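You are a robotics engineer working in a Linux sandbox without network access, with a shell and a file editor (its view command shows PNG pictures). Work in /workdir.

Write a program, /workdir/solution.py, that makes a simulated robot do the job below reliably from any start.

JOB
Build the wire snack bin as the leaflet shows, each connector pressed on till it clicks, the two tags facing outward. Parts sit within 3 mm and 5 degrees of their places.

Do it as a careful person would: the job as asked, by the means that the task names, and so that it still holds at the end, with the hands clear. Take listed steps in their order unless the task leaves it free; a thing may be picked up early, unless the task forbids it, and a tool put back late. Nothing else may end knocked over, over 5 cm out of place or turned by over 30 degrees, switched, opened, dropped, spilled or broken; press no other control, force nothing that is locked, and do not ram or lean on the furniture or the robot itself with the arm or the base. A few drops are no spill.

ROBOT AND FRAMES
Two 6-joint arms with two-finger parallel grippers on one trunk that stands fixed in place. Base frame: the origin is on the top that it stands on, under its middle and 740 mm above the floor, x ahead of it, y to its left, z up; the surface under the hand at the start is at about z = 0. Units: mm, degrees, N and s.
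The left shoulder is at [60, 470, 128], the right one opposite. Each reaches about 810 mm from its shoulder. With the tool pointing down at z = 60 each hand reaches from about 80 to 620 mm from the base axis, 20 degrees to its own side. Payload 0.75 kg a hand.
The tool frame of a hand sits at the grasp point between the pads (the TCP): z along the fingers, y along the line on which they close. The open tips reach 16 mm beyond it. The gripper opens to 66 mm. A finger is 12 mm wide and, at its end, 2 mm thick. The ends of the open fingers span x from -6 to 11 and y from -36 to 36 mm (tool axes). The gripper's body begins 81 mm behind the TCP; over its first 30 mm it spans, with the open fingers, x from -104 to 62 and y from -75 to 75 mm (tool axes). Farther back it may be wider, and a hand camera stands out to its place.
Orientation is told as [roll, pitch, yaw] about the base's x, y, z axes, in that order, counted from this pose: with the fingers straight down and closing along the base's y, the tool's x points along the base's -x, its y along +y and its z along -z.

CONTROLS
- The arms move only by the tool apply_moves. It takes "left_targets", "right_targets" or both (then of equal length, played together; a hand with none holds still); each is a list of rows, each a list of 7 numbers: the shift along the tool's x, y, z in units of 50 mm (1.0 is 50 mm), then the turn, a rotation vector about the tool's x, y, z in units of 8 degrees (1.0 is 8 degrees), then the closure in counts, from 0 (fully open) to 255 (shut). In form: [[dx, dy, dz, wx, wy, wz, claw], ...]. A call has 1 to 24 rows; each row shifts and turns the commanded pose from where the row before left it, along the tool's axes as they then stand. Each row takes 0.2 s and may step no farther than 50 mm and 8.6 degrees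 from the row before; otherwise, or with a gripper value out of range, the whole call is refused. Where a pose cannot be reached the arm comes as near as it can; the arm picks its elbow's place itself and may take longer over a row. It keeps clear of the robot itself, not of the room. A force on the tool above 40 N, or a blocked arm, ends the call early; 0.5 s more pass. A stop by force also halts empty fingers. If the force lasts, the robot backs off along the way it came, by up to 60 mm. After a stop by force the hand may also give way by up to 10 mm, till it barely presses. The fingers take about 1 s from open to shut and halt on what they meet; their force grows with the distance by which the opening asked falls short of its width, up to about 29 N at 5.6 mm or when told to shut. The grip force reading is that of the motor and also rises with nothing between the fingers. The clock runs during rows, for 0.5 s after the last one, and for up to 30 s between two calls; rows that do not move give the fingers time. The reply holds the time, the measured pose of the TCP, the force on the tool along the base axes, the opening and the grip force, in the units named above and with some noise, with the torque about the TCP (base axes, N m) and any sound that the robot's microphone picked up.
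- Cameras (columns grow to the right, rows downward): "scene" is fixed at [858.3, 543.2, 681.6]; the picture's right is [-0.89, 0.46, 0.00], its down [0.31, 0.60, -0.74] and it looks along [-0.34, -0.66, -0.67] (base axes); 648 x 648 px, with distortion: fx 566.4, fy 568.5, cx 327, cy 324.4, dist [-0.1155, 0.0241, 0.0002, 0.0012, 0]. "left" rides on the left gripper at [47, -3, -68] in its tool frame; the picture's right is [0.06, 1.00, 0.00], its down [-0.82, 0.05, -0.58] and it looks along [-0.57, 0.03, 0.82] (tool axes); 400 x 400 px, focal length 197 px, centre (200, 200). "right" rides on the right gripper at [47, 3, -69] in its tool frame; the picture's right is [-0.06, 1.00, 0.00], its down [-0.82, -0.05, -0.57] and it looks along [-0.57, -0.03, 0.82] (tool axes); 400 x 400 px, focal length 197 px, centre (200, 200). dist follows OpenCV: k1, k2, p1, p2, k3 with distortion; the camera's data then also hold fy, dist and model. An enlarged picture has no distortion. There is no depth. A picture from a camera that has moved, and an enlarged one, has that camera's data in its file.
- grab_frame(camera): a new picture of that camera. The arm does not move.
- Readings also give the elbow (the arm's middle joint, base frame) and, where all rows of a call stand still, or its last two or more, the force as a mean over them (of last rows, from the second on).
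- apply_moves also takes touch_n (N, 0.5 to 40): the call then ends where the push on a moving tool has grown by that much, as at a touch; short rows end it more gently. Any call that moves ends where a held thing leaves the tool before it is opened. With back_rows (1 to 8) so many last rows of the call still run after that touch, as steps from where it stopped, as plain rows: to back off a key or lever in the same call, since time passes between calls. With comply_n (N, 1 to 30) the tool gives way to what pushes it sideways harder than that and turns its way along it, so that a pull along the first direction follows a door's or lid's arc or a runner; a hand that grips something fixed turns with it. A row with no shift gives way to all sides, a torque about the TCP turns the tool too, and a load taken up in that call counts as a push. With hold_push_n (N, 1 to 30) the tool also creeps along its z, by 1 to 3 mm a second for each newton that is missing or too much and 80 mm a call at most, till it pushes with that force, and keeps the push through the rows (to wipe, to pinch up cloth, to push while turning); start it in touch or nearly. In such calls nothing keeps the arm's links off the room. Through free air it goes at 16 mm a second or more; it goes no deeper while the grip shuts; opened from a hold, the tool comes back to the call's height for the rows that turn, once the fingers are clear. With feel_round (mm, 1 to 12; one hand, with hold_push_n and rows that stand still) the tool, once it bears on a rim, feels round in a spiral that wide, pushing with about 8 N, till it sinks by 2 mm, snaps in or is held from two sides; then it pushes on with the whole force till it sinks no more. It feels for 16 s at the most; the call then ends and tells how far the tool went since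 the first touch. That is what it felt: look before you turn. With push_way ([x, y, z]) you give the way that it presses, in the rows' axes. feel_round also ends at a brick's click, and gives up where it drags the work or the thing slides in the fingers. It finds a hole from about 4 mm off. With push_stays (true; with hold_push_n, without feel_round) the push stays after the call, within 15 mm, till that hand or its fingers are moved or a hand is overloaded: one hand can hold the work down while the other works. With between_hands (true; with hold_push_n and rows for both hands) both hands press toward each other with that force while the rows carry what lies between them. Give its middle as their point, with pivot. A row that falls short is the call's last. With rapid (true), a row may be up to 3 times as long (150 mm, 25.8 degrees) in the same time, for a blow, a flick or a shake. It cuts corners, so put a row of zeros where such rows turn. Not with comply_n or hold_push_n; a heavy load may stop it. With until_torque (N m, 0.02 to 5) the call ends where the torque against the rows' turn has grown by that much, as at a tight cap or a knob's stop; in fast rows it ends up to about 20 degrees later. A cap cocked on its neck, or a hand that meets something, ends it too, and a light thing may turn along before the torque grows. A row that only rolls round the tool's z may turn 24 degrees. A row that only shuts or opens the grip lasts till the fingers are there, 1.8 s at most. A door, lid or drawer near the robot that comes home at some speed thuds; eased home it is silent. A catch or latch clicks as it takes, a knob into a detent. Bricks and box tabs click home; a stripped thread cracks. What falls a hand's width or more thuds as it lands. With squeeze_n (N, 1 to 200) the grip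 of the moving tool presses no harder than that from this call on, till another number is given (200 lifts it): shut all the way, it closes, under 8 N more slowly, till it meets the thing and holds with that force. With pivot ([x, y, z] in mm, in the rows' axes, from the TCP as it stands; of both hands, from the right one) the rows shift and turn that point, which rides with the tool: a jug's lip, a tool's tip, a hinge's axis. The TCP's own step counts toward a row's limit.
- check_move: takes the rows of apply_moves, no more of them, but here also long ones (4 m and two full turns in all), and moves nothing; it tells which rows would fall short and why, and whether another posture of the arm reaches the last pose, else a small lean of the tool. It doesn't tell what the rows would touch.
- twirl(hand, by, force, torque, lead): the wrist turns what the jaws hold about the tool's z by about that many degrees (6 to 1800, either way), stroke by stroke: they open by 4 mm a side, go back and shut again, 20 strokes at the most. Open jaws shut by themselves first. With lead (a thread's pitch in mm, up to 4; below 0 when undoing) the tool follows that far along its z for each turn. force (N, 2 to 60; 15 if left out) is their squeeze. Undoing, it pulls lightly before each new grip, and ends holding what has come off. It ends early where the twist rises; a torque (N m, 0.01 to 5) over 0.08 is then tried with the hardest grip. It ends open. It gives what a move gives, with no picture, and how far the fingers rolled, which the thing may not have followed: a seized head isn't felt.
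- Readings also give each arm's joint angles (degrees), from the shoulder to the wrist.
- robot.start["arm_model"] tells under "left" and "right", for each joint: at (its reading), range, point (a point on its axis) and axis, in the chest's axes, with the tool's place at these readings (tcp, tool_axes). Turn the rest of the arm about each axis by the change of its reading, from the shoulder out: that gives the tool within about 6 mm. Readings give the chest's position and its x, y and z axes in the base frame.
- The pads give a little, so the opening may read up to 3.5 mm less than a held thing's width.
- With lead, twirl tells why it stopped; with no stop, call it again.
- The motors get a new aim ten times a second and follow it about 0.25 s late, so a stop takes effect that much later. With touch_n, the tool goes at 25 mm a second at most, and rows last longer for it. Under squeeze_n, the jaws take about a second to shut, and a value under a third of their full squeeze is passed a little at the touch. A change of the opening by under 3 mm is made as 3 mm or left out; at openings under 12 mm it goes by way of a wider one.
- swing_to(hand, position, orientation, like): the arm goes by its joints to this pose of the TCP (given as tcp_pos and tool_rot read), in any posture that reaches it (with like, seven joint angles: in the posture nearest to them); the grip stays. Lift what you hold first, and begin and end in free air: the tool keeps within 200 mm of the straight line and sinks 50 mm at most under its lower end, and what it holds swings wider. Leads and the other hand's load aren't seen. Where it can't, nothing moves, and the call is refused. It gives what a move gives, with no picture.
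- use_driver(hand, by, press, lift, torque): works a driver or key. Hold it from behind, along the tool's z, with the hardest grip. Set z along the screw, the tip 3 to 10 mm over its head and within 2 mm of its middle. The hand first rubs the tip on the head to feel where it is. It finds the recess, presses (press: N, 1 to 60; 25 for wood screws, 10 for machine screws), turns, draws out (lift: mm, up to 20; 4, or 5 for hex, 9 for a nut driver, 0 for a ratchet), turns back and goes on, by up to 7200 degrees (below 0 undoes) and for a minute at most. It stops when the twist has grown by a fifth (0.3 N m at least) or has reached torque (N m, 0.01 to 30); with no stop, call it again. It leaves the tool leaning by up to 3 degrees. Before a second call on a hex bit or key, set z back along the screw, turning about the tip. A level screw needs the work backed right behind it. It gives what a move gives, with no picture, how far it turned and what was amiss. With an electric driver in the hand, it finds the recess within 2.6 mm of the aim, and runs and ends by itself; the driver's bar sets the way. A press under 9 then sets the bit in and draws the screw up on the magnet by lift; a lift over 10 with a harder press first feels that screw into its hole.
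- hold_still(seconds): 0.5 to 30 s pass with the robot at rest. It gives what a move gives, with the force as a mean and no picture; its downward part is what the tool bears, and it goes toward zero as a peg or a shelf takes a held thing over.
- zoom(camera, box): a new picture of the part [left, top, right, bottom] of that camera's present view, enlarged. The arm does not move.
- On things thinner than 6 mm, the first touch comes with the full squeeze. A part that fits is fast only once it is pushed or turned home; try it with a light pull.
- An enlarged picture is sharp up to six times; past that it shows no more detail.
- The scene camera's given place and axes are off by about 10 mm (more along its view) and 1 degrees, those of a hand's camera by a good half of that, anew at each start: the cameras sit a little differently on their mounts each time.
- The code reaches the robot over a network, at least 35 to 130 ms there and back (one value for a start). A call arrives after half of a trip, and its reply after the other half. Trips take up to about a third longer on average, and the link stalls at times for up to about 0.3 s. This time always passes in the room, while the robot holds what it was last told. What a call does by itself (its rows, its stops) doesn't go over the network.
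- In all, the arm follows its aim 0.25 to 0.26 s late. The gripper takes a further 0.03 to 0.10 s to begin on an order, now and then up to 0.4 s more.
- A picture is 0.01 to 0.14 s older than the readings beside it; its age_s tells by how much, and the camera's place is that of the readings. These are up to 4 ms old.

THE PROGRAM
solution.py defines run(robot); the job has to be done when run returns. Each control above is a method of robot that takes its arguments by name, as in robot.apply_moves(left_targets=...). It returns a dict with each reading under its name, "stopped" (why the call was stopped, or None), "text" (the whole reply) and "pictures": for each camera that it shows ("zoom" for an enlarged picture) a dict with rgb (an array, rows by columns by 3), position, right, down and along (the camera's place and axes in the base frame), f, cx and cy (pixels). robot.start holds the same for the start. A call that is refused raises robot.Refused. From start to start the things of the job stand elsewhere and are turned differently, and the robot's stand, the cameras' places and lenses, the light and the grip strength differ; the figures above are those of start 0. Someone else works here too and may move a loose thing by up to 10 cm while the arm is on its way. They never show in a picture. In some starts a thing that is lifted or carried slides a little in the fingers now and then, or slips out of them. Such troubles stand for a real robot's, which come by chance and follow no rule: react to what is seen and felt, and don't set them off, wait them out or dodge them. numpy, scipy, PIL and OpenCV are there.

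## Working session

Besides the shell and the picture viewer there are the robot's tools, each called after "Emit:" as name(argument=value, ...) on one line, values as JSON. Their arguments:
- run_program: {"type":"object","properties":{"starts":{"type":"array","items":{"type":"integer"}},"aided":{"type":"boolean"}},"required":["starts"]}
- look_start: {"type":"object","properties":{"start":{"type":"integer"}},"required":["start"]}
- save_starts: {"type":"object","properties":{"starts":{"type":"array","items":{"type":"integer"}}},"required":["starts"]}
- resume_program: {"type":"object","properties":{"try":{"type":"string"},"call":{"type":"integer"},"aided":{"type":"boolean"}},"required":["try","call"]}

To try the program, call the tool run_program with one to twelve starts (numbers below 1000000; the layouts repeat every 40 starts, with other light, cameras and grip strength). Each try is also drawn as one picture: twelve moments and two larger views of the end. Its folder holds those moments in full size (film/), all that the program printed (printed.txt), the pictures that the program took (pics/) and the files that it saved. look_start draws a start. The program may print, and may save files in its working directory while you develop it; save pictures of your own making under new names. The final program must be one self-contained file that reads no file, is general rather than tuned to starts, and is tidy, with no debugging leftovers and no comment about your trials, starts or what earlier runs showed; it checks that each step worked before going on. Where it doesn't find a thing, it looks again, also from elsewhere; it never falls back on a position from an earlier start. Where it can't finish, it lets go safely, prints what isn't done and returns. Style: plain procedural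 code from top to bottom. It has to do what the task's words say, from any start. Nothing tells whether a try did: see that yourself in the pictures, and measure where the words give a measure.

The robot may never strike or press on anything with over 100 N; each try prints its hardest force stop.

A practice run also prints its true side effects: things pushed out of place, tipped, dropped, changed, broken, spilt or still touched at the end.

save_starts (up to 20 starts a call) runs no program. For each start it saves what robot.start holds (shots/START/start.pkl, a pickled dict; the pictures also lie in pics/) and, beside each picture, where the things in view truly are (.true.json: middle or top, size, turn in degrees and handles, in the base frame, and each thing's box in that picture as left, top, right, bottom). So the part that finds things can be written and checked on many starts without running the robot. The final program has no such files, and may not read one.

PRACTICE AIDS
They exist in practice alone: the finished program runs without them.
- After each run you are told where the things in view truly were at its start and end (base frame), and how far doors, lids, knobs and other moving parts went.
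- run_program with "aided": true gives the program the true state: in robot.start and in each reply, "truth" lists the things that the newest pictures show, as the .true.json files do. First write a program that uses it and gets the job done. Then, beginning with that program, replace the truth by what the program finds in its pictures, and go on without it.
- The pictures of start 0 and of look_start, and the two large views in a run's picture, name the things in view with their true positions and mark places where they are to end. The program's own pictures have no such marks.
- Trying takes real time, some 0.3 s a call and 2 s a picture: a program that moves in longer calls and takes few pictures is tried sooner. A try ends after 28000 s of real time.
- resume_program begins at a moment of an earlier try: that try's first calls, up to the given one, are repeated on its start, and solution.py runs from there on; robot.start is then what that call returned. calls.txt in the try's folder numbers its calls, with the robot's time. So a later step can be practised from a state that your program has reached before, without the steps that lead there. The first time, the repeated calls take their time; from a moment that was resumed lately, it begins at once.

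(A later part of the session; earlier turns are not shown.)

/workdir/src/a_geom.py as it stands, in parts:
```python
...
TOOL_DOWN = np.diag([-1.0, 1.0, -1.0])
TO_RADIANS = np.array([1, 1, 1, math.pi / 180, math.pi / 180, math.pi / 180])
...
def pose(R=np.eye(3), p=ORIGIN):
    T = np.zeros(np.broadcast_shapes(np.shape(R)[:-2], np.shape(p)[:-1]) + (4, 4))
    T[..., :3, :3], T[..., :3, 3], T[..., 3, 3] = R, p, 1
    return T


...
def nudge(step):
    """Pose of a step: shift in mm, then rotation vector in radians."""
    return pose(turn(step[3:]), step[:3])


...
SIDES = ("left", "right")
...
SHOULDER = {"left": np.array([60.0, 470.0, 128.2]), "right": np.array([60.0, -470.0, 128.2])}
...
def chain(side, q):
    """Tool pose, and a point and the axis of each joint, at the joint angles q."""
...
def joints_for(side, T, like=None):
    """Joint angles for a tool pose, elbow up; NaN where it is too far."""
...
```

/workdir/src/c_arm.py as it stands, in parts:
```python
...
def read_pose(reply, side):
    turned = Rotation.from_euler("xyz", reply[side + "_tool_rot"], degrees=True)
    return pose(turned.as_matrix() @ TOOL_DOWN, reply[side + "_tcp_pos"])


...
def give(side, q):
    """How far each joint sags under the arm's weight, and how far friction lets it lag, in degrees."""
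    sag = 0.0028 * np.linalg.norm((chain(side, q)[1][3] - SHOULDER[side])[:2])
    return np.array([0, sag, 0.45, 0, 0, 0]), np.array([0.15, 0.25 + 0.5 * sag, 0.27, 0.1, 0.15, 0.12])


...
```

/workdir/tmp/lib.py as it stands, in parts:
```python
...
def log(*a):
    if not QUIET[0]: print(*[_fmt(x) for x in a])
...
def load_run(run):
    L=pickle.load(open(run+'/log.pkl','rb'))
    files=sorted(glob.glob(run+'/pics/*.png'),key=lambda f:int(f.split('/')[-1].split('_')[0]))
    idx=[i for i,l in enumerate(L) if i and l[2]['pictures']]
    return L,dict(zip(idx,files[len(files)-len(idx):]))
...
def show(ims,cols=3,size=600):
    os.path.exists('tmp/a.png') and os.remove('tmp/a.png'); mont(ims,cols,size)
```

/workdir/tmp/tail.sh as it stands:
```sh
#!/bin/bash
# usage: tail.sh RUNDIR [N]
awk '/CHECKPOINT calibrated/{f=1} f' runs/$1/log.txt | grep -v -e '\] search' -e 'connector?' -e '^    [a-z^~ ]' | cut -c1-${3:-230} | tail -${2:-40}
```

```bash
cd /workdir; tmp/tail.sh 018_start15 16; tmp/tail.sh 018_start7 32; echo; tmp/tail.sh 018_start4 1000 200 | grep -e lowered -e seated -e shut -e slid | head -40
```

```text
[66|143|17]   seen rack 358 0.94 [495.7, -213.7, -1.2, 0.3, 0.1, 6.7] None
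[66|143|17]   seen grid 92 0.97 [606.4, -201.6, 64.5, 0.0, -0.4, 96.7] ['off', [0.4, -5.6, -2.5], 'yaw', 96.66, 97.0, 'tilt', 0.42, 0]
[77|154|17]   shut 3.9 for 1.2 [-1.0, 0.6, -0.5]
[81|162|17] plan grid cost 1.18 checked 1 of 8 [['right', 22, [-0.7, -0.0, 56.2, 180.0, -30.0, 0.0]], [523.4, 66.1, 62.9, 6.5, 89.9, -160.8]]
[81|162|17] STEP fit grid right
[81|162|17] travel right 2 spare 3.0 goal [63.7, 44.0, 60.7, -62.8, 49.1, 83.6] [468.6, 53.8, 125.6, -180.0, 59.9, -167.3]
[82|169|17]   TEXT apply_moves ['stopped in row 22 (right hand): the held thing left the tool; the commanded pose is now the measured one']
[83|170|17] Traceback (most recent call last):
  File "solution.py", line 1756, in run
  File "solution.py", line 1675, in bring
  File "solution.py", line 1608, in fit_in
  File "solution.py", line 937, in travel
  File "solution.py", line 468, in follow
  File "solution.py", line 453, in play
<run_path>.Setback: the right arm was stopped: stopped in row 22 (right hand): the held thing left the tool; the commanded pose is now the measured one

[199|315|26] travel right 1 spare 5.42 goal [-26.3, -17.9, 99.6, 22.2, 97.0, -85.3] [330.0, -520.0, 290.0, 180.0, 22.0, -118.0]
[200|320|26] plan grid cost 1.01 checked 1 of 8 [['left', 134, [0.8, -0.0, -55.5, 0.0, -30.0, 180.0]], [480.3, 52.0, 62.9, -180.0, 0.2, -71.9]]
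[200|320|26] STEP fit grid left
[200|320|26] travel left 2 spare 1.66 goal [38.4, 24.3, 73.6, 18.9, 58.0, -40.2] [463.6, 80.5, 162.4, 179.9, 29.8, 108.0]
[204|327|26]   seen floor 525 0.99 [481.0, 52.4, 0.2, -0.2, -0.1, -162.1] ['off', [3.0, 1.4, -9.8], 'yaw', -162.13, -162.0, 'tilt', 0.23, 0]
[204|327|26]   seen grid 42 0.98 [464.7, 83.5, 111.5, -178.6, 0.4, -72.7] ['off', [2.7, 0.5, -0.5], 'yaw', -72.72, -73.0, 'tilt', 178.51, 179]
[204|327|26]   grip change [-0.7, -0.0, -1.6, 0.8, -0.7, 0.7] [[0.0, -0.1, 0.0, 0.0, 0.0, -0.0], [-1.9, 1.5, -0.8, 0.1, 0.1, 0.0], [1.5, 0.7, -1.4, 0.0, -0.1, -0.1]]
[215|338|26]   seen floor 498 0.98 [481.2, 52.2, 0.4, -0.2, -0.1, -162.1] ['off', [3.2, 1.2, -9.6], 'yaw', -162.09, -162.0, 'tilt', 0.21, 0]
[215|338|26]   seen grid 45 1.0 [480.3, 52.9, 83.7, 179.8, 0.5, -72.3] ['off', [3.3, 0.9, -0.3], 'yaw', -72.31, -73.0, 'tilt', 179.49, 180]
[215|338|26]   grip change [-0.0, -0.0, 0.0, 0.0, -0.1, 0.1] [[0.0, -0.1, 0.0, 0.0, 0.0, -0.0], [-1.4, 1.5, -1.3, 0.1, 0.1, -0.0], [1.2, 1.0, -1.3, 0.0, -0.1, -0.1]]
[229|354|27]   seen floor 481 0.97 [481.6, 51.7, 0.4, -0.2, -0.1, -162.1] ['off', [3.6, 0.7, -9.6], 'yaw', -162.06, -162.0, 'tilt', 0.22, 0]
[229|354|27]   seen grid 26 0.92 [481.9, 51.0, 62.9, 179.8, 0.3, -72.1] ['off', [2.9, 0.0, -0.1], 'yaw', -72.06, -72.0, 'tilt', 179.66, 180]
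[229|354|27]   grip change [0.0, 0.2, -0.2, -0.2, -0.4, -0.0] [[0.1, -0.1, 0.1, 0.0, 0.0, -0.0], [-0.2, 0.4, -2.5, -0.0, 0.0, 0.0], [1.5, 0.4, -1.5, 0.1, -0.1, -0.1]]
[229|354|27]   lowered 0.2 [0.0, 0.6, -0.6] 0.13
[236|363|27]   seen floor 594 0.97 [481.2, 52.0, 0.3, -0.2, -0.1, -162.1] ['off', [3.2, 1.0, -9.7], 'yaw', -162.08, -162.0, 'tilt', 0.26, 0]
[236|363|27]   seen grid 38 0.87 [481.1, 51.5, 62.5, -179.8, 0.2, -72.1] ['off', [3.1, 1.5, -0.5], 'yaw', -72.06, -72.0, 'tilt', 179.7, 180]
[236|363|27]   seated [0.4, 0.2, -0.8] 0.41
[236|363|27] CHECKPOINT grid
[236|363|27] plan grid cost 3.87 checked 7 of 13 [[482.0, -196.5, 65.1, 0.1, -0.2, 89.2], ['right', 23, [0.0, 0.0, 56.0, 180.0, 15.0, 180.0]], ['left', 81, [56.0, 0.0, 0.0, 0.0, -60.0, 0.0]], [600.5, 90.2, 62.9, -179.8, -0.2, 107.
[236|363|27] STEP pick grid right
[236|363|27] travel left 1 spare 2.71 goal [-26.3, -17.9, 99.6, 22.2, 97.0, -85.3] [330.0, 520.0, 290.0, -180.0, 22.0, 118.0]
[237|366|27] travel right 1 spare 4.8 goal [26.4, 22.8, 71.8, 13.8, 78.7, -64.7] [482.1, -208.5, 164.5, 179.9, 15.2, -90.9]
[241|370|28]   seen rack 393 0.96 [481.8, -196.8, -1.9, 0.2, 0.1, -0.6] None
[241|370|28]   seen grid 76 0.96 [481.8, -196.3, 64.4, 0.1, -0.4, 89.2] ['off', [3.8, 0.7, -2.6], 'yaw', 89.25, 89.0, 'tilt', 0.37, 0]
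[249|377|28]   shut 0.1 for 1.2 [1.3, -0.3, -0.0]
[249|377|28] Traceback (most recent call last):
  File "solution.py", line 1756, in run
  File "solution.py", line 1675, in bring
  File "solution.py", line 1544, in pick_up
  File "solution.py", line 1518, in shut_on
<run_path>.Setback: the fingers do not have the grid as they should


[76|164|29]   shut 1.5 for 1.2 [-0.1, -1.5, 2.7]
[113|217|30]   lowered 0.65 [-0.2, 0.5, -0.2] 0.16
[120|225|30]   seated [-0.1, 0.3, -0.3] 0.15
[131|238|31]   shut 2.7 for 1.2 [0.0, 0.7, 0.5]
[139|253|32]   slid? [85, 0.39] [35, 0.94] [-8.4, 2.6, -0.8, -0.5, -3.3, -2.7]
[161|277|33]   lowered 0.45 [-0.1, 0.0, -0.7] 1.02
[168|283|33]   seated [0.1, 0.2, -0.5] 0.48
[179|295|34]   shut 2.9 for 1.2 [0.1, 1.1, -0.0]
[205|331|36]   lowered 1.11 [-0.7, 0.1, 0.9] 0.35
[212|339|36]   seated [0.1, 0.1, 0.4] 0.45
[225|353|37]   shut 2.9 for 1.2 [-0.5, 0.4, 0.6]
[259|399|38]   lowered 1.45 [-0.2, 0.5, -0.1] 0.53
[266|408|39]   seated [0.2, 0.9, -0.3] 0.37
[281|421|39]   shut 2.9 for 1.2 [-0.1, 1.1, -0.5]
[320|467|41]   lowered 1.3 [-0.1, 0.5, -0.2] 0.1
[327|475|41]   seated [0.3, 0.4, -0.2] 0.3
[341|488|41]   shut 0.4 for 1.2 [-0.7, -0.0, -0.7]
[361|519|42]   shut 2.7 for 1.2 [1.9, -0.8, -1.3]
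[396|556|43]   lowered 0.47 [0.3, -0.0, -0.8] 0.29
[403|565|43]   seated [-0.0, 0.3, 0.3] 0.29
[414|575|44]   shut 1.1 for 1.2 [0.1, -0.2, 2.3]
[438|601|44]   shut 1.1 for 1.2 [-0.0, -0.3, -0.6]
[470|649|45]   lowered 0.52 [-0.1, 0.4, 0.0] 0.28
[477|657|45]   seated [-0.1, 0.5, 0.7] 0.29
[493|675|46]   shut 34.9 for 34.8 [-0.4, -0.2, 0.4]
[521|705|47]   lowered 9.48 [-0.9, -0.6, 14.6] 11.68
[541|728|47]   lowered -1.2 [-0.1, 0.9, 4.2] 0.79
[548|735|48]   seated [0.2, 0.5, 0.6] 2.04
[552|738|48]   seated [0.5, 0.4, 0.9] 1.32
[569|766|48]   seated [0.4, 0.3, -0.2] 1.02
[584|780|49]   shut 34.9 for 34.8 [-0.1, 0.4, -1.9]
[616|815|50]   lowered -2.98 [0.4, 0.4, 3.0] 1.34
[623|822|50]   seated [-0.2, 1.1, -0.4] 2.63
[627|825|50]   seated [0.1, 1.4, 0.1] 1.32
[645|842|50]   seated [0.1, 1.1, -0.4] 2.16
[660|856|51]   shut 34.9 for 34.8 [1.1, -0.5, -0.6]
```

```bash
cd /workdir && tmp/tail.sh 018_start4 75 210 | grep -v -e 'seen floor' -e 'grip change'
```

```text
[548|735|48]   seen connector 64 0.75 [568.4, 240.7, 114.9, -0.1, 0.9, -1.0] ['off', [0.4, -3.3, -2.1], 'yaw', -0.96, 179.0, 'tilt', 0.87, 0]
[548|735|48]   seated [0.2, 0.5, 0.6] 2.04
[548|735|48] travel left 1 spare 11.7 goal [24.7, 28.8, 60.7, -1.5, 72.6, 5.0] [569.4, 241.0, 175.4, 180.0, 18.0, 160.0]
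[552|738|48]   seen connector 86 0.9 [567.8, 240.2, 114.7, -0.6, -0.5, -1.8] ['off', [-0.2, -3.8, -2.3], 'yaw', -1.75, 179.0, 'tilt', 0.76, 0]
[552|738|48]   seated [0.5, 0.4, 0.9] 1.32
[560|749|48]   push 10 [-4.1, 1.5, 6.8] [-0.6, 0.2, -1.9]
[561|752|48]   push 14 [-1.5, 0.1, 10.0] [0.0, -0.5, -1.6]
[562|754|48]   push 17 [2.2, -1.1, 17.2] [0.0, -0.7, -1.5]
[563|757|48]   push 20 [-1.0, 0.5, 17.8] [0.4, -1.0, -1.1]
[564|760|48]   TEXT apply_moves ['heard: snap']
[564|760|48]   push 23 [3.1, -1.8, 23.2] [0.3, -1.0, -0.2]
[569|766|48]   seen connector 86 0.91 [567.7, 240.6, 113.4, -0.4, -0.5, -1.9] ['off', [-0.3, -3.4, -2.6], 'yaw', -1.88, 179.0, 'tilt', 0.66, 0]
[569|766|48]   seated [0.4, 0.3, -0.2] 1.02
[569|766|48] CHECKPOINT connector
[569|766|48] travel left 2 spare 0.13 goal [-10.3, 38.6, 84.3, 42.6, 100.9, -34.8] [453.5, 406.4, 61.7, -121.1, -12.1, 157.8]
[572|769|49]   seen connector 135 0.93 [436.5, 339.3, 17.6, -0.5, -0.9, -11.7] ['off', [0.5, -2.7, -1.4], 'yaw', -11.67, 169.0, 'tilt', 0.98, 0]
[572|769|49] plan connector cost 2.62 checked 3 of 5 [[436.5, 339.3, 17.6, -0.5, -0.9, -11.7], ['left', 65, [3.3, 3.3, 11.8, 180.0, 28.0, 45.0]], [562.6, 116.1, 119.3, 0.1, -0.1, 87.5]]
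[572|769|49] STEP pick connector left
[572|769|49] travel left 1 spare 3.0 goal [7.5, 29.5, 82.8, 18.4, 88.9, -143.2] [457.4, 354.0, 69.3, 178.9, 27.7, 32.8]
[576|773|49]   seen connector 154 0.97 [438.6, 340.2, 17.1, 0.1, -0.8, -11.3] ['off', [2.6, -1.8, -1.9], 'yaw', -11.35, 169.0, 'tilt', 0.82, 0]
[584|780|49]   shut 34.9 for 34.8 [-0.1, 0.4, -1.9]
[587|783|49] plan connector cost 0.89 checked 1 of 4 [['left', 65, [3.2, 3.2, 13.7, 180.0, 28.0, 45.0]], [562.6, 116.1, 119.3, 0.1, -0.1, 87.5]]
[587|783|49] STEP fit connector left
[587|783|49] travel left 3 spare 1.14 goal [32.9, 34.8, 50.3, 7.3, 67.9, -15.8] [559.6, 119.3, 189.0, 179.9, 27.9, 132.4]
[591|789|49]   seen connector 92 0.91 [560.3, 116.5, 180.8, 0.3, 0.3, 87.7] ['off', [-0.7, -3.5, -2.2], 'yaw', 87.72, -92.0, 'tilt', 0.46, 1]
[602|799|49]   seen connector 84 0.89 [561.6, 117.2, 133.3, 0.2, -0.4, 87.6] ['off', [-1.4, -2.8, -2.7], 'yaw', 87.56, -92.0, 'tilt', 0.42, 0]
[616|815|50]   seen connector 79 0.8 [560.7, 118.7, 116.8, -0.5, -0.8, 86.5] ['off', [-1.3, -2.3, -2.2], 'yaw', 86.49, -92.0, 'tilt', 0.94, 1]
[616|815|50]   lowered -2.98 [0.4, 0.4, 3.0] 1.34
[623|822|50]   seen connector 60 0.87 [561.6, 117.7, 114.5, -2.9, 0.5, 87.6] ['off', [-1.4, -2.3, -2.5], 'yaw', 87.57, -92.0, 'tilt', 2.91, 0]
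[623|822|50]   seated [-0.2, 1.1, -0.4] 2.63
[623|822|50] travel left 1 spare 12.82 goal [36.0, 32.0, 58.4, -3.5, 59.8, 7.0] [559.0, 120.2, 175.8, 180.0, 30.0, 150.0]
[627|825|50]   seen connector 69 0.87 [562.0, 116.8, 113.5, -1.2, 0.3, 88.1] ['off', [-1.0, -3.2, -3.5], 'yaw', 88.09, -92.0, 'tilt', 1.25, 0]
[627|825|50]   seated [0.1, 1.4, 0.1] 1.32
[636|831|50]   push 10 [2.4, -1.5, 1.0] [1.9, -1.6, -2.7]
[637|832|50]   push 14 [3.1, -2.6, 8.3] [2.1, -1.7, -2.2]
[638|834|50]   push 17 [1.8, -1.6, 12.4] [2.0, -1.5, -2.0]
[639|836|50]   push 20 [1.4, -0.5, 16.3] [2.5, -2.2, -1.2]
[640|839|50]   TEXT apply_moves ['heard: snap']
[640|839|50]   push 23 [1.3, -0.9, 20.5] [2.3, -2.4, -0.7]
[645|842|50]   seen connector 71 0.89 [562.2, 117.1, 112.6, 1.9, -1.1, 88.6] ['off', [-0.8, -2.9, -3.4], 'yaw', 88.62, -92.0, 'tilt', 2.14, 0]
[645|842|50]   seated [0.1, 1.1, -0.4] 2.16
[645|842|50] CHECKPOINT connector
[645|843|51] travel left 2 spare 14.62 goal [-30.8, 36.5, 88.0, 52.9, 95.3, -22.4] [476.8, 533.7, 75.0, -117.8, -18.3, -167.5]
[648|847|51]   seen connector 129 0.95 [506.2, 447.0, 18.1, 0.3, -1.1, -15.0] ['off', [1.2, -3.0, -0.9], 'yaw', -15.01, 165.0, 'tilt', 1.15, 0]
[648|847|51] plan connector cost 1.86 checked 2 of 5 [[506.2, 447.0, 18.1, 0.3, -1.1, -15.0], ['left', 9, [0.0, 0.0, 13.0, -180.0, 0.0, -135.0]], [441.9, 247.6, 120.1, 0.1, 0.6, -92.1]]
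[648|847|51] STEP pick connector left
[648|847|51] travel left 2 spare 10.18 goal [3.0, 20.9, 90.9, -0.1, 67.1, 33.0] [505.1, 447.0, 76.1, -179.4, 1.0, -150.0]
[652|850|51]   seen connector 107 0.93 [506.2, 445.9, 18.0, 0.5, 0.2, -16.2] ['off', [1.2, -4.1, -1.0], 'yaw', -16.21, 165.0, 'tilt', 0.56, 0]
[660|856|51]   shut 34.9 for 34.8 [1.1, -0.5, -0.6]
[663|858|51] plan connector cost 0.84 checked 1 of 4 [['left', 9, [-0.5, -0.5, 13.6, -180.0, 0.0, -135.0]], [441.9, 247.6, 120.1, 0.1, 0.6, -92.1]]
[663|858|51] STEP fit connector left
[663|858|51] travel left 1 spare 6.31 goal [30.5, 16.4, 75.5, -0.6, 88.3, -16.5] [441.4, 247.7, 189.7, 179.5, -0.4, 132.9]
[667|863|51]   seen connector 9 1.0 [439.8, 244.4, 179.4, -1.5, 2.2, -92.2] ['off', [-0.2, -2.6, -2.6], 'yaw', -92.21, 89.0, 'tilt', 2.68, 0]
[667|863|51] Traceback (most recent call last):
  File "solution.py", line 1759, in run
  File "solution.py", line 1675, in bring
  File "solution.py", line 1609, in fit_in
  File "solution.py", line 1604, in check
  File "solution.py", line 1495, in gauge
  File "solution.py", line 1454, in confirm
<run_path>.Setback: the connector is not where it should be
```

```bash
cd /workdir && awk '/^\[(49[0-9]|5[0-4][0-9])\|/' runs/018_start4/log.txt | cut -c1-200 | head -32; cat > tmp/d1.py <<'E'
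exec(open('tmp/lib.py').read())
L,F=load_run('runs/018_start4')
show([F[i] for i in (665,666,667,650,651,652,519,520,521)],3,500)
L,F=load_run('runs/018_start15')
for i in range(66,83):
    n,k,r=L[i]
    if 'right_tcp_pos' in r: print(i,n,len(k.get('right_targets',[])),r['right_tcp_pos'],r['right_ft_force'],r['right_gripper_width'],r['right_finger_force'])
E
python3 tmp/d1.py
```

```text
[493|675|46]   shut 34.9 for 34.8 [-0.4, -0.2, 0.4]
[496|679|46] plan connector cost 0.87 checked 1 of 4 [['left', 91, [-1.6, 1.6, 12.3, 180.0, 15.0, 135.0]], [567.8, 239.9, 121.7, 0.3, -0.1, -2.6]]
[496|679|46] STEP fit connector left
[496|679|46] travel left 1 spare 8.68 goal [22.1, 32.1, 51.8, 6.2, 82.6, -25.6] [566.2, 241.4, 189.9, 179.7, 14.9, 132.3]
[500|683|46]   seen floor 366 0.96 [440.8, 184.8, -2.3, 0.0, 0.1, 177.2] ['off', [-0.2, -1.2, -12.3], 'yaw', 177.24, -2.0, 'tilt', 0.09, 0]
[500|683|46]   seen connector 79 0.91 [566.1, 236.9, 178.6, 1.0, 2.2, -2.5] ['off', [0.1, -3.1, -2.4], 'yaw', -2.51, 178.0, 'tilt', 2.44, 0]
[500|683|46]   grip change [-0.2, 0.1, 0.1, 0.7, 2.2, 0.3] [[-0.0, 0.0, 0.0, 0.0, 0.0, -0.0], [3.0, -2.6, 0.7, -0.1, -0.1, 0.2], [0.0, 0.0, 0.0, 0.0, 0.0, 0.0]]
[505|687|46]   seen floor 293 0.95 [440.3, 185.0, -2.3, 0.2, 0.0, 177.3] ['off', [-0.7, -1.0, -12.3], 'yaw', 177.29, -2.0, 'tilt', 0.15, 0]
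[505|687|46]   seen connector 60 0.87 [568.7, 242.0, 135.8, 0.3, -1.6, -14.0] ['off', [0.7, -3.0, -2.2], 'yaw', -14.02, 178.0, 'tilt', 1.58, 2]
[505|687|46]   grip change [0.3, -0.2, -0.4, 0.1, -1.4, -11.3] [[-0.0, 0.0, 0.0, 0.0, 0.0, 0.0], [3.6, -0.9, 0.4, -0.0, -0.1, 0.1], [0.0, 0.0, 0.0, 0.0, 0.0, 0.0]]
[521|705|47]   seen floor 270 0.92 [440.3, 185.0, -2.1, 0.1, -0.0, 177.2] ['off', [-0.7, -1.0, -12.1], 'yaw', 177.24, -2.0, 'tilt', 0.07, 0]
[521|705|47]   seen connector 63 0.94 [569.0, 242.1, 128.6, 0.5, 0.3, 8.9] ['off', [0.0, -2.9, -2.4], 'yaw', 8.94, -171.0, 'tilt', 0.6, 1]
[521|705|47]   grip change [-0.3, 0.1, 0.4, 1.0, 0.7, 11.2] [[-0.0, 0.0, 0.0, 0.0, 0.0, 0.0], [1.9, -1.8, 0.5, -0.0, -0.0, 0.1], [0.0, 0.0, 0.0, 0.0, 0.0, 0.0]]
[521|705|47]   lowered 9.48 [-0.9, -0.6, 14.6] 11.68
[527|710|47]   seen floor 300 0.96 [440.1, 184.6, -2.0, 0.1, 0.0, 177.3] ['off', [-0.9, -1.4, -12.0], 'yaw', 177.32, -2.0, 'tilt', 0.11, 0]
[527|710|47]   seen connector 63 0.92 [569.1, 241.3, 137.7, -0.8, -0.1, -1.8] ['off', [0.1, -2.7, -2.3], 'yaw', -1.85, 178.0, 'tilt', 0.84, 2]
[527|710|47]   grip change [0.1, 0.1, -0.1, -0.8, 0.2, 0.9] [[-0.0, 0.0, 0.0, 0.0, 0.0, 0.0], [3.2, -1.3, -0.0, -0.0, -0.1, 0.0], [0.0, 0.0, 0.0, 0.0, 0.0, 0.0]]
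[541|728|47]   seen floor 252 0.95 [439.5, 185.1, -2.1, 0.0, 0.1, 177.4] ['off', [-1.5, -0.9, -12.1], 'yaw', 177.44, -2.0, 'tilt', 0.12, 0]
[541|728|47]   seen connector 47 0.94 [567.0, 241.1, 118.3, -0.3, -0.4, -1.8] ['off', [-1.0, -2.9, -2.7], 'yaw', -1.84, 177.0, 'tilt', 0.47, 2]
[541|728|47]   grip change [-0.0, -0.1, 0.0, -0.1, -0.4, 0.9] [[0.0, 0.0, 0.0, 0.0, -0.0, -0.0], [2.3, -2.2, 0.7, -0.1, -0.1, -0.1], [0.0, 0.0, 0.0, 0.0, 0.0, 0.0]]
[541|728|47]   lowered -1.2 [-0.1, 0.9, 4.2] 0.79
[548|735|48]   seen floor 329 0.92 [440.7, 185.0, -1.5, -0.0, 0.1, 177.3] ['off', [-0.3, -1.0, -11.5], 'yaw', 177.28, -2.0, 'tilt', 0.1, 0]
[548|735|48]   seen connector 64 0.75 [568.4, 240.7, 114.9, -0.1, 0.9, -1.0] ['off', [0.4, -3.3, -2.1], 'yaw', -0.96, 179.0, 'tilt', 0.87, 0]
[548|735|48]   seated [0.2, 0.5, 0.6] 2.04
[548|735|48] travel left 1 spare 11.7 goal [24.7, 28.8, 60.7, -1.5, 72.6, 5.0] [569.4, 241.0, 175.4, 180.0, 18.0, 160.0]
67 apply_moves 3 [605.5, -216.3, 147.5] [-3.9, -0.6, 0.1] 21.9 0.0
68 apply_moves 2 [608.6, -209.3, 145.0] [-2.0, -0.9, -0.3] 21.9 0.0
69 apply_moves 2 [607.8, -209.4, 144.3] [6.1, 1.6, -0.3] 21.9 0.1
70 apply_moves 2 [606.5, -209.8, 145.3] [5.5, 1.0, 0.2] 21.9 0.2
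71 apply_moves 2 [607.7, -207.5, 145.9] [-0.8, -1.2, 0.8] 21.9 0.0
72 apply_moves 2 [606.9, -207.7, 137.5] [-4.6, -0.7, 0.4] 21.9 0.0
73 apply_moves 2 [610.0, -204.0, 134.6] [-2.3, -1.4, 1.0] 21.9 0.1
74 apply_moves 2 [608.7, -199.4, 130.0] [0.4, 0.0, 0.6] 21.9 0.3
75 apply_moves 2 [609.0, -202.3, 127.3] [-5.4, -1.9, -0.8] 21.9 0.0
76 apply_moves 2 [610.5, -202.0, 131.0] [-0.4, 0.7, -1.1] 21.9 0.0
77 apply_moves 4 [610.6, -202.2, 130.5] [1.7, 0.7, 0.5] 3.9 25.4
78 apply_moves 2 [608.0, -203.4, 137.4] [-0.6, -0.2, -4.0] 3.5 26.0
79 apply_moves 2 [609.4, -202.9, 145.2] [0.0, 0.5, -5.3] 3.2 26.1
80 apply_moves 2 [611.0, -202.0, 156.8] [1.9, -0.2, -4.9] 3.0 25.3
81 apply_moves 2 [610.0, -202.9, 164.3] [-2.0, -1.7, -4.2] 3.0 26.2
82 apply_moves 22 [468.1, 49.8, 121.3] [-0.4, -1.7, 0.3] 0.0 20.4
```

View /workdir/tmp/a.png

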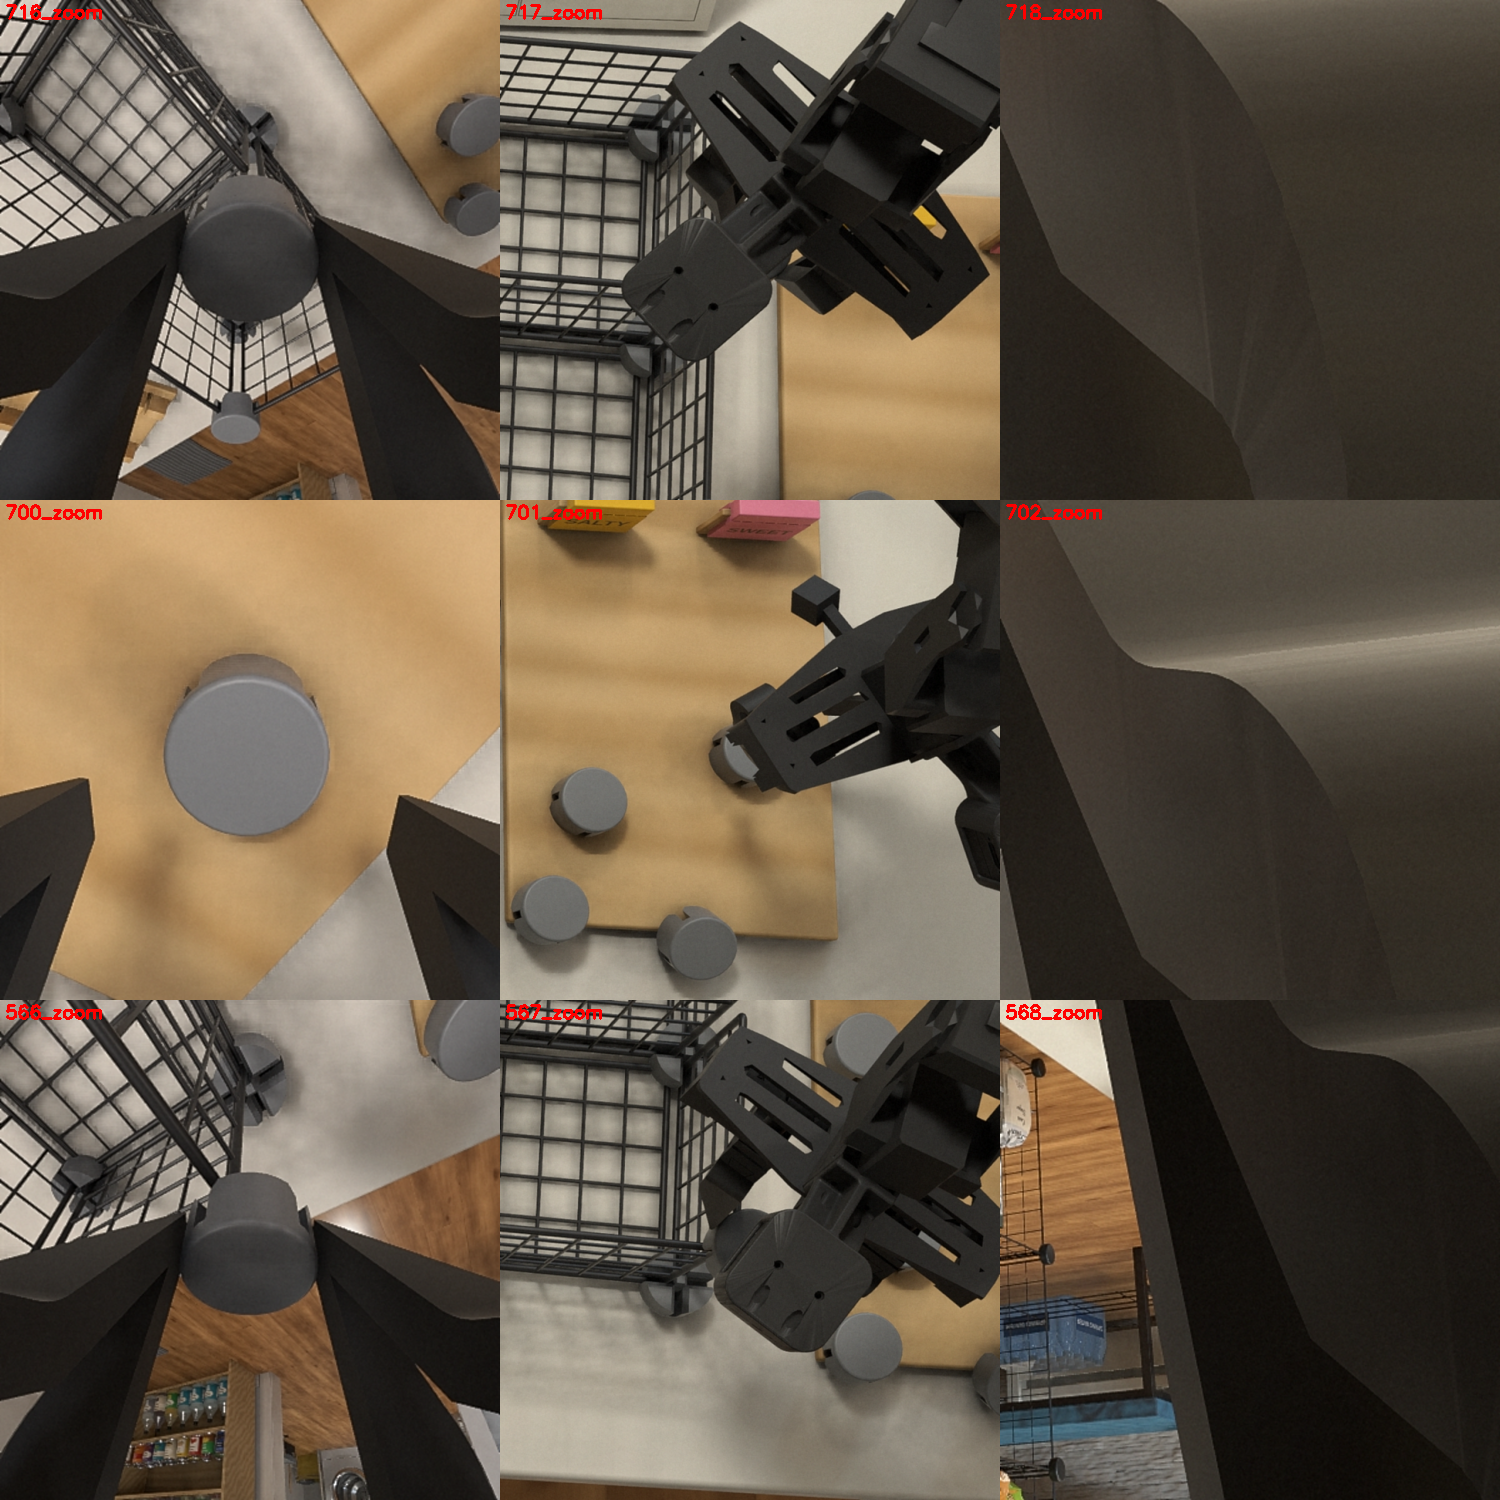

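View /workdir/runs/018_start15/film.png

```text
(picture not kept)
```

```bash
cd /workdir && for r in 018_start4 018_start7; do tmp/tail.sh $r 1000 200 | grep -e 'plan grid' -e 'shut' -e 'slid' -e 'grip change' -e STEP | awk '/STEP/{if($3=="pick")next; n=0} /grip change/{n++; if(n>2)next} {print}' | sed -e 's/checked.*of [0-9]*//' -e 's/\] \[\[.*//' | cut -c1-150 | head -56; done
```

```text
[63|147|28] plan grid cost 2.89  [[588.0, -95.2, 67.0, -0.0, -0.0, 106.2], ['left', 76, [56.0, 0.0, 0.0, -180.0, 75.0, 0.0]], [500.4, 117.5, 62.9, 11.
[76|164|29]   shut 1.5 for 1.2 [-0.1, -1.5, 2.7]
[79|169|29] plan grid cost 1.24  [['left', 76, [57.3, 0.0, -2.7, -180.0, 75.0, 0.0]], [500.4, 117.5, 62.9, 11.8, -89.9, -14.7]]
[79|169|29] STEP fit grid left
[84|181|29]   grip change [2.2, -0.2, 0.6, 1.0, -0.1, 0.6
[93|191|29]   grip change [-0.1, -0.1, 0.1, 0.1, -0.0, 0.0
[120|225|30] plan grid cost 3.06  [[552.7, -104.1, 60.6, -0.1, -0.0, 106.3], ['left', 57, [56.0, 0.0, 30.0, 180.0, 60.0, 0.0]], [376.6, 124.2, 62.0, 4
[131|238|31]   shut 2.7 for 1.2 [0.0, 0.7, 0.5]
[134|242|31] plan grid cost 1.51  [['left', 57, [55.4, 0.0, 29.5, 180.0, 60.0, 0.0]], [376.6, 124.2, 62.0, 40.3, -89.8, -43.1]]
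[134|242|31] STEP fit grid left
[139|253|32]   slid? [85, 0.39] [35, 0.94] [-8.4, 2.6, -0.8, -0.5, -3.3, -2.7]
[139|253|32]   grip change [2.6, 0.1, -5.5, -0.5, -3.2, 0.4
[144|258|33]   grip change [0.5, -0.0, -0.0, 0.3, -0.1, -0.2
[168|283|34] plan grid cost 2.9  [[517.5, -114.0, 62.7, -0.2, 0.1, 106.3], ['left', 72, [56.0, 0.0, 0.0, 180.0, 45.0, 0.0]], [441.5, 182.9, 62.9, 11.5
[179|295|34]   shut 2.9 for 1.2 [0.1, 1.1, -0.0]
[182|300|34] plan grid cost 1.26  [['left', 72, [55.0, -0.0, 0.0, 180.0, 45.0, 0.0]], [441.5, 182.9, 62.9, 11.5, -89.9, -104.4]]
[182|300|34] STEP fit grid left
[187|310|35]   grip change [0.1, -0.6, -2.4, 0.2, -2.9, 0.8
[192|315|36]   grip change [-0.0, 0.1, 0.3, 0.1, -0.2, -0.1
[212|339|36] plan grid cost 2.55  [[481.7, -123.8, 61.8, -0.2, -0.0, 106.3], ['left', 72, [56.0, 0.0, 0.0, 180.0, 45.0, 0.0]], [566.2, 178.0, 62.1, -2
[225|353|37]   shut 2.9 for 1.2 [-0.5, 0.4, 0.6]
[229|358|37] plan grid cost 1.29  [['left', 72, [55.5, 0.0, -0.6, 180.0, 45.0, 0.0]], [566.2, 178.0, 62.1, -22.4, -89.8, -70.1]]
[229|358|37] STEP fit grid left
[234|366|38]   grip change [0.0, -0.0, -1.9, -0.0, -1.1, 0.2
[241|373|38]   grip change [0.4, -0.0, 0.6, 0.1, -0.1, 0.1
[266|408|39] plan grid cost 2.84  [[446.0, -134.3, 61.7, -0.1, -0.1, 106.3], ['left', 72, [56.0, 0.0, 0.0, 180.0, 45.0, 0.0]], [316.3, 189.3, 62.3, -3
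[281|421|39]   shut 2.9 for 1.2 [-0.1, 1.1, -0.5]
[284|425|39] plan grid cost 1.43  [['left', 72, [54.9, -0.0, 0.5, 180.0, 45.0, 0.0]], [316.3, 189.3, 62.3, -39.5, -89.8, -53.0]]
[284|425|39] STEP fit grid left
[289|433|40]   grip change [-0.1, -0.1, -0.1, 0.2, -0.6, 0.3
[297|441|40]   grip change [0.7, 0.1, -0.1, 0.1, -0.1, -0.1
[327|475|41] plan grid cost 3.61  [[410.6, -144.2, 61.7, -0.1, -0.2, 106.3], ['right', 25, [0.0, 0.0, 56.0, 180.0, 0.0, 180.0]], ['left', 179, [-56.0,
[341|488|41]   shut 0.4 for 1.2 [-0.7, -0.0, -0.7]
[344|491|41] plan grid cost 2.65  [['right', 25, [-0.2, -0.0, 56.7, 180.0, 0.0, 180.0]], ['left', 179, [-56.0, 0.0, -0.0, 0.0, 75.0, 0.0]], [506.3, 24
[344|491|41] STEP hand over grid right
[349|502|42]   grip change [1.9, -0.3, 1.6, 0.4, 0.2, 0.4
[353|509|42]   grip change [0.4, -0.3, 0.8, -0.0, -0.1, 0.1
[361|519|42]   shut 2.7 for 1.2 [1.9, -0.8, -1.3]
[366|526|42] plan grid cost 0.9  [['left', 179, [-58.3, -0.0, -0.3, 0.0, 75.0, 0.0]], [506.3, 243.4, 62.5, 136.6, 89.7, 134.1]]
[366|526|42] STEP fit grid left
[370|531|43]   grip change [2.7, -0.3, 0.4, -0.2, 0.4, -0.9
[375|535|43]   grip change [-0.3, -0.0, 0.1, 0.1, 0.1, -0.1
[403|565|43] plan grid cost 3.62  [[374.9, -156.6, 65.7, -0.1, -0.0, 106.2], ['right', 27, [0.0, 0.0, 56.0, 180.0, -15.0, 180.0]], ['left', 78, [56.0,
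[414|575|44]   shut 1.1 for 1.2 [0.1, -0.2, 2.3]
[418|580|44] plan grid cost 2.65  [['right', 27, [0.2, -0.0, 53.7, 180.0, -15.0, 180.0]], ['left', 78, [56.0, 0.0, 0.0, 180.0, 90.0, 0.0]], [380.4, 24
[418|580|44] STEP hand over grid right
[422|584|44]   grip change [0.2, -0.1, 1.7, -0.8, -0.4, 0.4
[426|589|44]   grip change [-0.9, 0.3, 0.2, 0.4, 0.3, 0.0
[438|601|44]   shut 1.1 for 1.2 [-0.0, -0.3, -0.6]
[443|612|44] plan grid cost 0.88  [['left', 78, [56.6, -0.0, 0.0, 180.0, 90.0, 0.0]], [380.4, 249.3, 61.1, -81.3, -89.8, -101.5]]
[443|612|44] STEP fit grid left
[447|619|44]   grip change [0.6, -0.1, 2.4, 0.1, -0.2, -0.0
[451|622|45]   grip change [-0.1, -0.1, -0.6, 0.1, 0.1, 0.0
[493|675|46]   shut 34.9 for 34.8 [-0.4, -0.2, 0.4]
[496|679|46] STEP fit connector left
[500|683|46]   grip change [-0.2, 0.1, 0.1, 0.7, 2.2, 0.3
[62|132|17] plan grid cost 2.51  [[593.5, -197.4, 67.6, -0.2, -0.0, 89.3], ['right', 185, [-56.0, 0.0, -0.0, 180.0, 60.0, 180.0]], [560.4, 11.6, 62.8,
[73|144|18]   shut 2.7 for 1.2 [0.7, 0.3, 1.1]
[76|148|18] plan grid cost 1.32  [['right', 185, [-56.3, -0.0, -1.1, 180.0, 60.0, 180.0]], [560.4, 11.6, 62.8, 0.0, -0.0, 18.0]]
[76|148|18] STEP fit grid right
[81|164|20]   grip change [1.2, 0.4, -0.6, -0.3, 0.2, -0.3
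[86|169|20]   slid? [144, 0.82] [141, 0.96] [-0.1, 0.4, 0.3, -0.1, -0.0, 0.3]
[86|169|20]   grip change [-0.3, -0.5, 0.1, 0.1, 0.0, 0.2
[110|197|21] plan grid cost 2.15  [[556.9, -197.1, 64.9, 0.0, -0.1, 89.4], ['right', 21, [0.0, 0.0, 56.0, 180.0, 30.0, 180.0]], [440.9, -26.3, 62.8, 0
[124|214|22]   shut 0.8 for 1.2 [0.2, 0.6, 3.6]
[127|218|22] plan grid cost 1.03  [['right', 21, [-0.7, -0.0, 52.4, 180.0, 30.0, 180.0]], [440.9, -26.3, 62.8, 0.3, 0.1, 18.0]]
[127|218|22] STEP fit grid right
[131|227|23]   slid? [80, 0.45] [81, 0.98] [0.1, 2.8, -8.9, 0.2, -0.0, 0.9]
[131|227|23]   grip change [0.4, 1.2, -5.9, 0.6, -1.3, 0.5
[140|237|23]   grip change [0.1, -0.3, 0.0, -0.8, 0.1, -1.3
[165|267|25] plan grid cost 3.8  [[519.0, -197.2, 65.0, 0.2, -0.2, 89.4], ['right', 24, [0.0, 0.0, 56.0, 180.0, -15.0, 0.0]], ['left', 134, [0.0, 0.0,
[175|278|25]   shut 0.9 for 1.2 [0.2, -0.1, 0.7]
[178|282|25] plan grid cost 2.68  [['right', 24, [0.1, -0.0, 55.3, 180.0, -15.0, 0.0]], ['left', 134, [0.0, 0.0, -56.0, 0.0, -30.0, 180.0]], [480.3, 5
[178|282|25] STEP hand over grid right
[183|292|25]   grip change [0.6, 0.2, -0.2, 0.4, -0.1, 0.2
[187|300|25]   grip change [0.2, -0.0, -0.0, 0.1, 0.0, 0.2
[195|309|26]   shut 1.0 for 1.2 [-0.1, 0.9, 0.3]
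[200|320|26] plan grid cost 1.01  [['left', 134, [0.8, -0.0, -55.5, 0.0, -30.0, 180.0]], [480.3, 52.0, 62.9, -180.0, 0.2, -71.9]]
[200|320|26] STEP fit grid left
[204|327|26]   grip change [-0.7, -0.0, -1.6, 0.8, -0.7, 0.7
[215|338|26]   grip change [-0.0, -0.0, 0.0, 0.0, -0.1, 0.1
[236|363|27] plan grid cost 3.87  [[482.0, -196.5, 65.1, 0.1, -0.2, 89.2], ['right', 23, [0.0, 0.0, 56.0, 180.0, 15.0, 180.0]], ['left', 81, [56.0, 0.
[249|377|28]   shut 0.1 for 1.2 [1.3, -0.3, -0.0]
  File "solution.py", line 1518, in shut_on
```

```bash
cd /workdir && cat > tmp/m1.py <<'E'
exec(open('tmp/lib.py').read())
np.set_printoptions(precision=2)
def moves(run):
    L=pickle.load(open(f'runs/{run}/log.pkl','rb')); cmd={}; out={s:[] for s in SIDES}; last={}
    for i,(n,k,r) in enumerate(L):
        if 'left_tcp_pos' not in r: continue
        Q={s:joints_for(s,read_pose(r,s),np.delete(r[s+'_joint angles'],2)) for s in SIDES}
        if n=='swing_to':
            s=k['hand']; cmd[s]=pose(Rotation.from_euler('xyz',k['orientation'],degrees=True).as_matrix()@TOOL_DOWN,k['position']); last[s]=joints_for(s,cmd[s],Q[s])
        elif n=='apply_moves':
            s=list(k)[0].split('_')[0]; aims=[last[s]]
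            for row in k[s+'_targets']:
                cmd[s]=cmd[s]@nudge(np.array(row[:6])*[50,50,50,8,8,8]*TO_RADIANS); aims.append(joints_for(s,cmd[s],aims[-1]))
            if r['stopped']: break
            last[s]=aims[-1]; out[s].append(SimpleNamespace(i=i,aims=np.array(aims),q0=prev[s],q=Q[s],force=np.array(r[s+'_ft_force']),t=r['time'],rows=len(aims)-1))
        prev=Q
    return out
if __name__=='__main__':
  for run in sys.argv[1:]:
    M=moves(run)
    for s in SIDES:
        txt=[]
        for j in range(6):
            A=[];b=[]
            for m in M[s]:
                d=np.diff(m.aims[:,j]); d=d[np.abs(d)>1e-4]
                if len(d)<2 or abs(d[-1])<.3 or abs(d[-2:].sum())<1.5 or d[-1]*d[-2]<0: continue
                reach=np.linalg.norm((chain(s,m.q)[1][3]-SHOULDER[s])[:2]); sag,lag=give(s,m.q)
                A.append([np.sign(d[-1])*lag[j],sag[j] or 1]); b.append(m.aims[-1,j]-m.q[j])
            x=np.linalg.lstsq(np.array(A),np.array(b),rcond=None)[0]; txt.append('lag x%.2f sag %.2f rms %.2f'%(x[0],-x[1],np.std(A@x-b)))
        print(run[4:],s[0],len(b),' | '.join(txt))
E
python3 tmp/m1.py 018_start4 018_start7 018_start15 016_start0 016_start8 016_start9
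```

```text
start4 l 51 lag x0.75 sag 0.06 rms 0.28 | lag x0.84 sag 0.78 rms 0.31 | lag x1.48 sag 1.03 rms 0.47 | lag x1.98 sag -0.12 rms 0.26 | lag x1.70 sag 0.05 rms 0.34 | lag x1.43 sag 0.04 rms 0.36
start4 r 22 lag x-0.75 sag -0.09 rms 0.22 | lag x0.86 sag 0.53 rms 0.33 | lag x2.02 sag 2.21 rms 0.60 | lag x2.35 sag -0.16 rms 0.29 | lag x1.31 sag -0.06 rms 0.40 | lag x1.59 sag -0.04 rms 0.46
start7 l 18 lag x0.70 sag 0.00 rms 0.20 | lag x0.94 sag 0.80 rms 0.13 | lag x1.48 sag 1.13 rms 0.27 | lag x4.20 sag -0.02 rms 0.30 | lag x1.33 sag -0.04 rms 0.27 | lag x1.27 sag -0.01 rms 0.41
start7 r 28 lag x0.56 sag -0.06 rms 0.18 | lag x0.87 sag 0.81 rms 0.23 | lag x1.41 sag 1.18 rms 0.37 | lag x3.87 sag -0.08 rms 0.34 | lag x1.12 sag 0.16 rms 0.25 | lag x1.51 sag -0.01 rms 0.36
start15 l 16 lag x0.25 sag -0.08 rms 0.20 | lag x0.89 sag 0.68 rms 0.18 | lag x2.10 sag 1.21 rms 0.16 | lag x4.62 sag -0.12 rms 0.25 | lag x3.03 sag 0.07 rms 0.13 | lag x1.32 sag 0.27 rms 0.35
start15 r 16 lag x0.31 sag 0.04 rms 0.08 | lag x0.68 sag 0.61 rms 0.30 | lag x2.19 sag 1.47 rms 0.27 | lag x2.84 sag -0.28 rms 0.48 | lag x1.15 sag -0.01 rms 0.21 | lag x1.59 sag 0.11 rms 0.43
start0 l 15 lag x0.70 sag -0.02 rms 0.19 | lag x0.86 sag 0.84 rms 0.22 | lag x1.70 sag 0.74 rms 0.26 | lag x3.91 sag -0.21 rms 0.41 | lag x2.44 sag 0.29 rms 0.18 | lag x-0.00 sag 0.06 rms 0.50
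start0 r 16 lag x0.07 sag 0.03 rms 0.11 | lag x0.67 sag 0.65 rms 0.14 | lag x1.70 sag 1.47 rms 0.16 | lag x3.16 sag 0.04 rms 0.11 | lag x1.63 sag 0.05 rms 0.10 | lag x2.06 sag -0.02 rms 0.24
start8 l 16 lag x0.03 sag 0.02 rms 0.07 | lag x0.85 sag 0.77 rms 0.12 | lag x1.79 sag 1.26 rms 0.15 | lag x0.71 sag -0.13 rms 0.26 | lag x1.74 sag 0.01 rms 0.15 | lag x2.75 sag 0.04 rms 0.30
start8 r 16 lag x0.12 sag 0.03 rms 0.07 | lag x0.88 sag 0.78 rms 0.15 | lag x1.92 sag 1.08 rms 0.21 | lag x2.10 sag -0.15 rms 0.22 | lag x1.97 sag 0.17 rms 0.23 | lag x1.03 sag 0.08 rms 0.25
start9 l 14 lag x0.20 sag -0.05 rms 0.12 | lag x0.94 sag 0.79 rms 0.17 | lag x1.78 sag 1.08 rms 0.12 | lag x2.91 sag -0.07 rms 0.19 | lag x1.37 sag 0.14 rms 0.14 | lag x0.49 sag -0.03 rms 0.28
start9 r 19 lag x1.30 sag -0.10 rms 0.13 | lag x0.90 sag 0.85 rms 0.11 | lag x1.56 sag 0.78 rms 0.16 | lag x3.79 sag -0.08 rms 0.24 | lag x1.43 sag 0.05 rms 0.18 | lag x1.19 sag -0.02 rms 0.27
```

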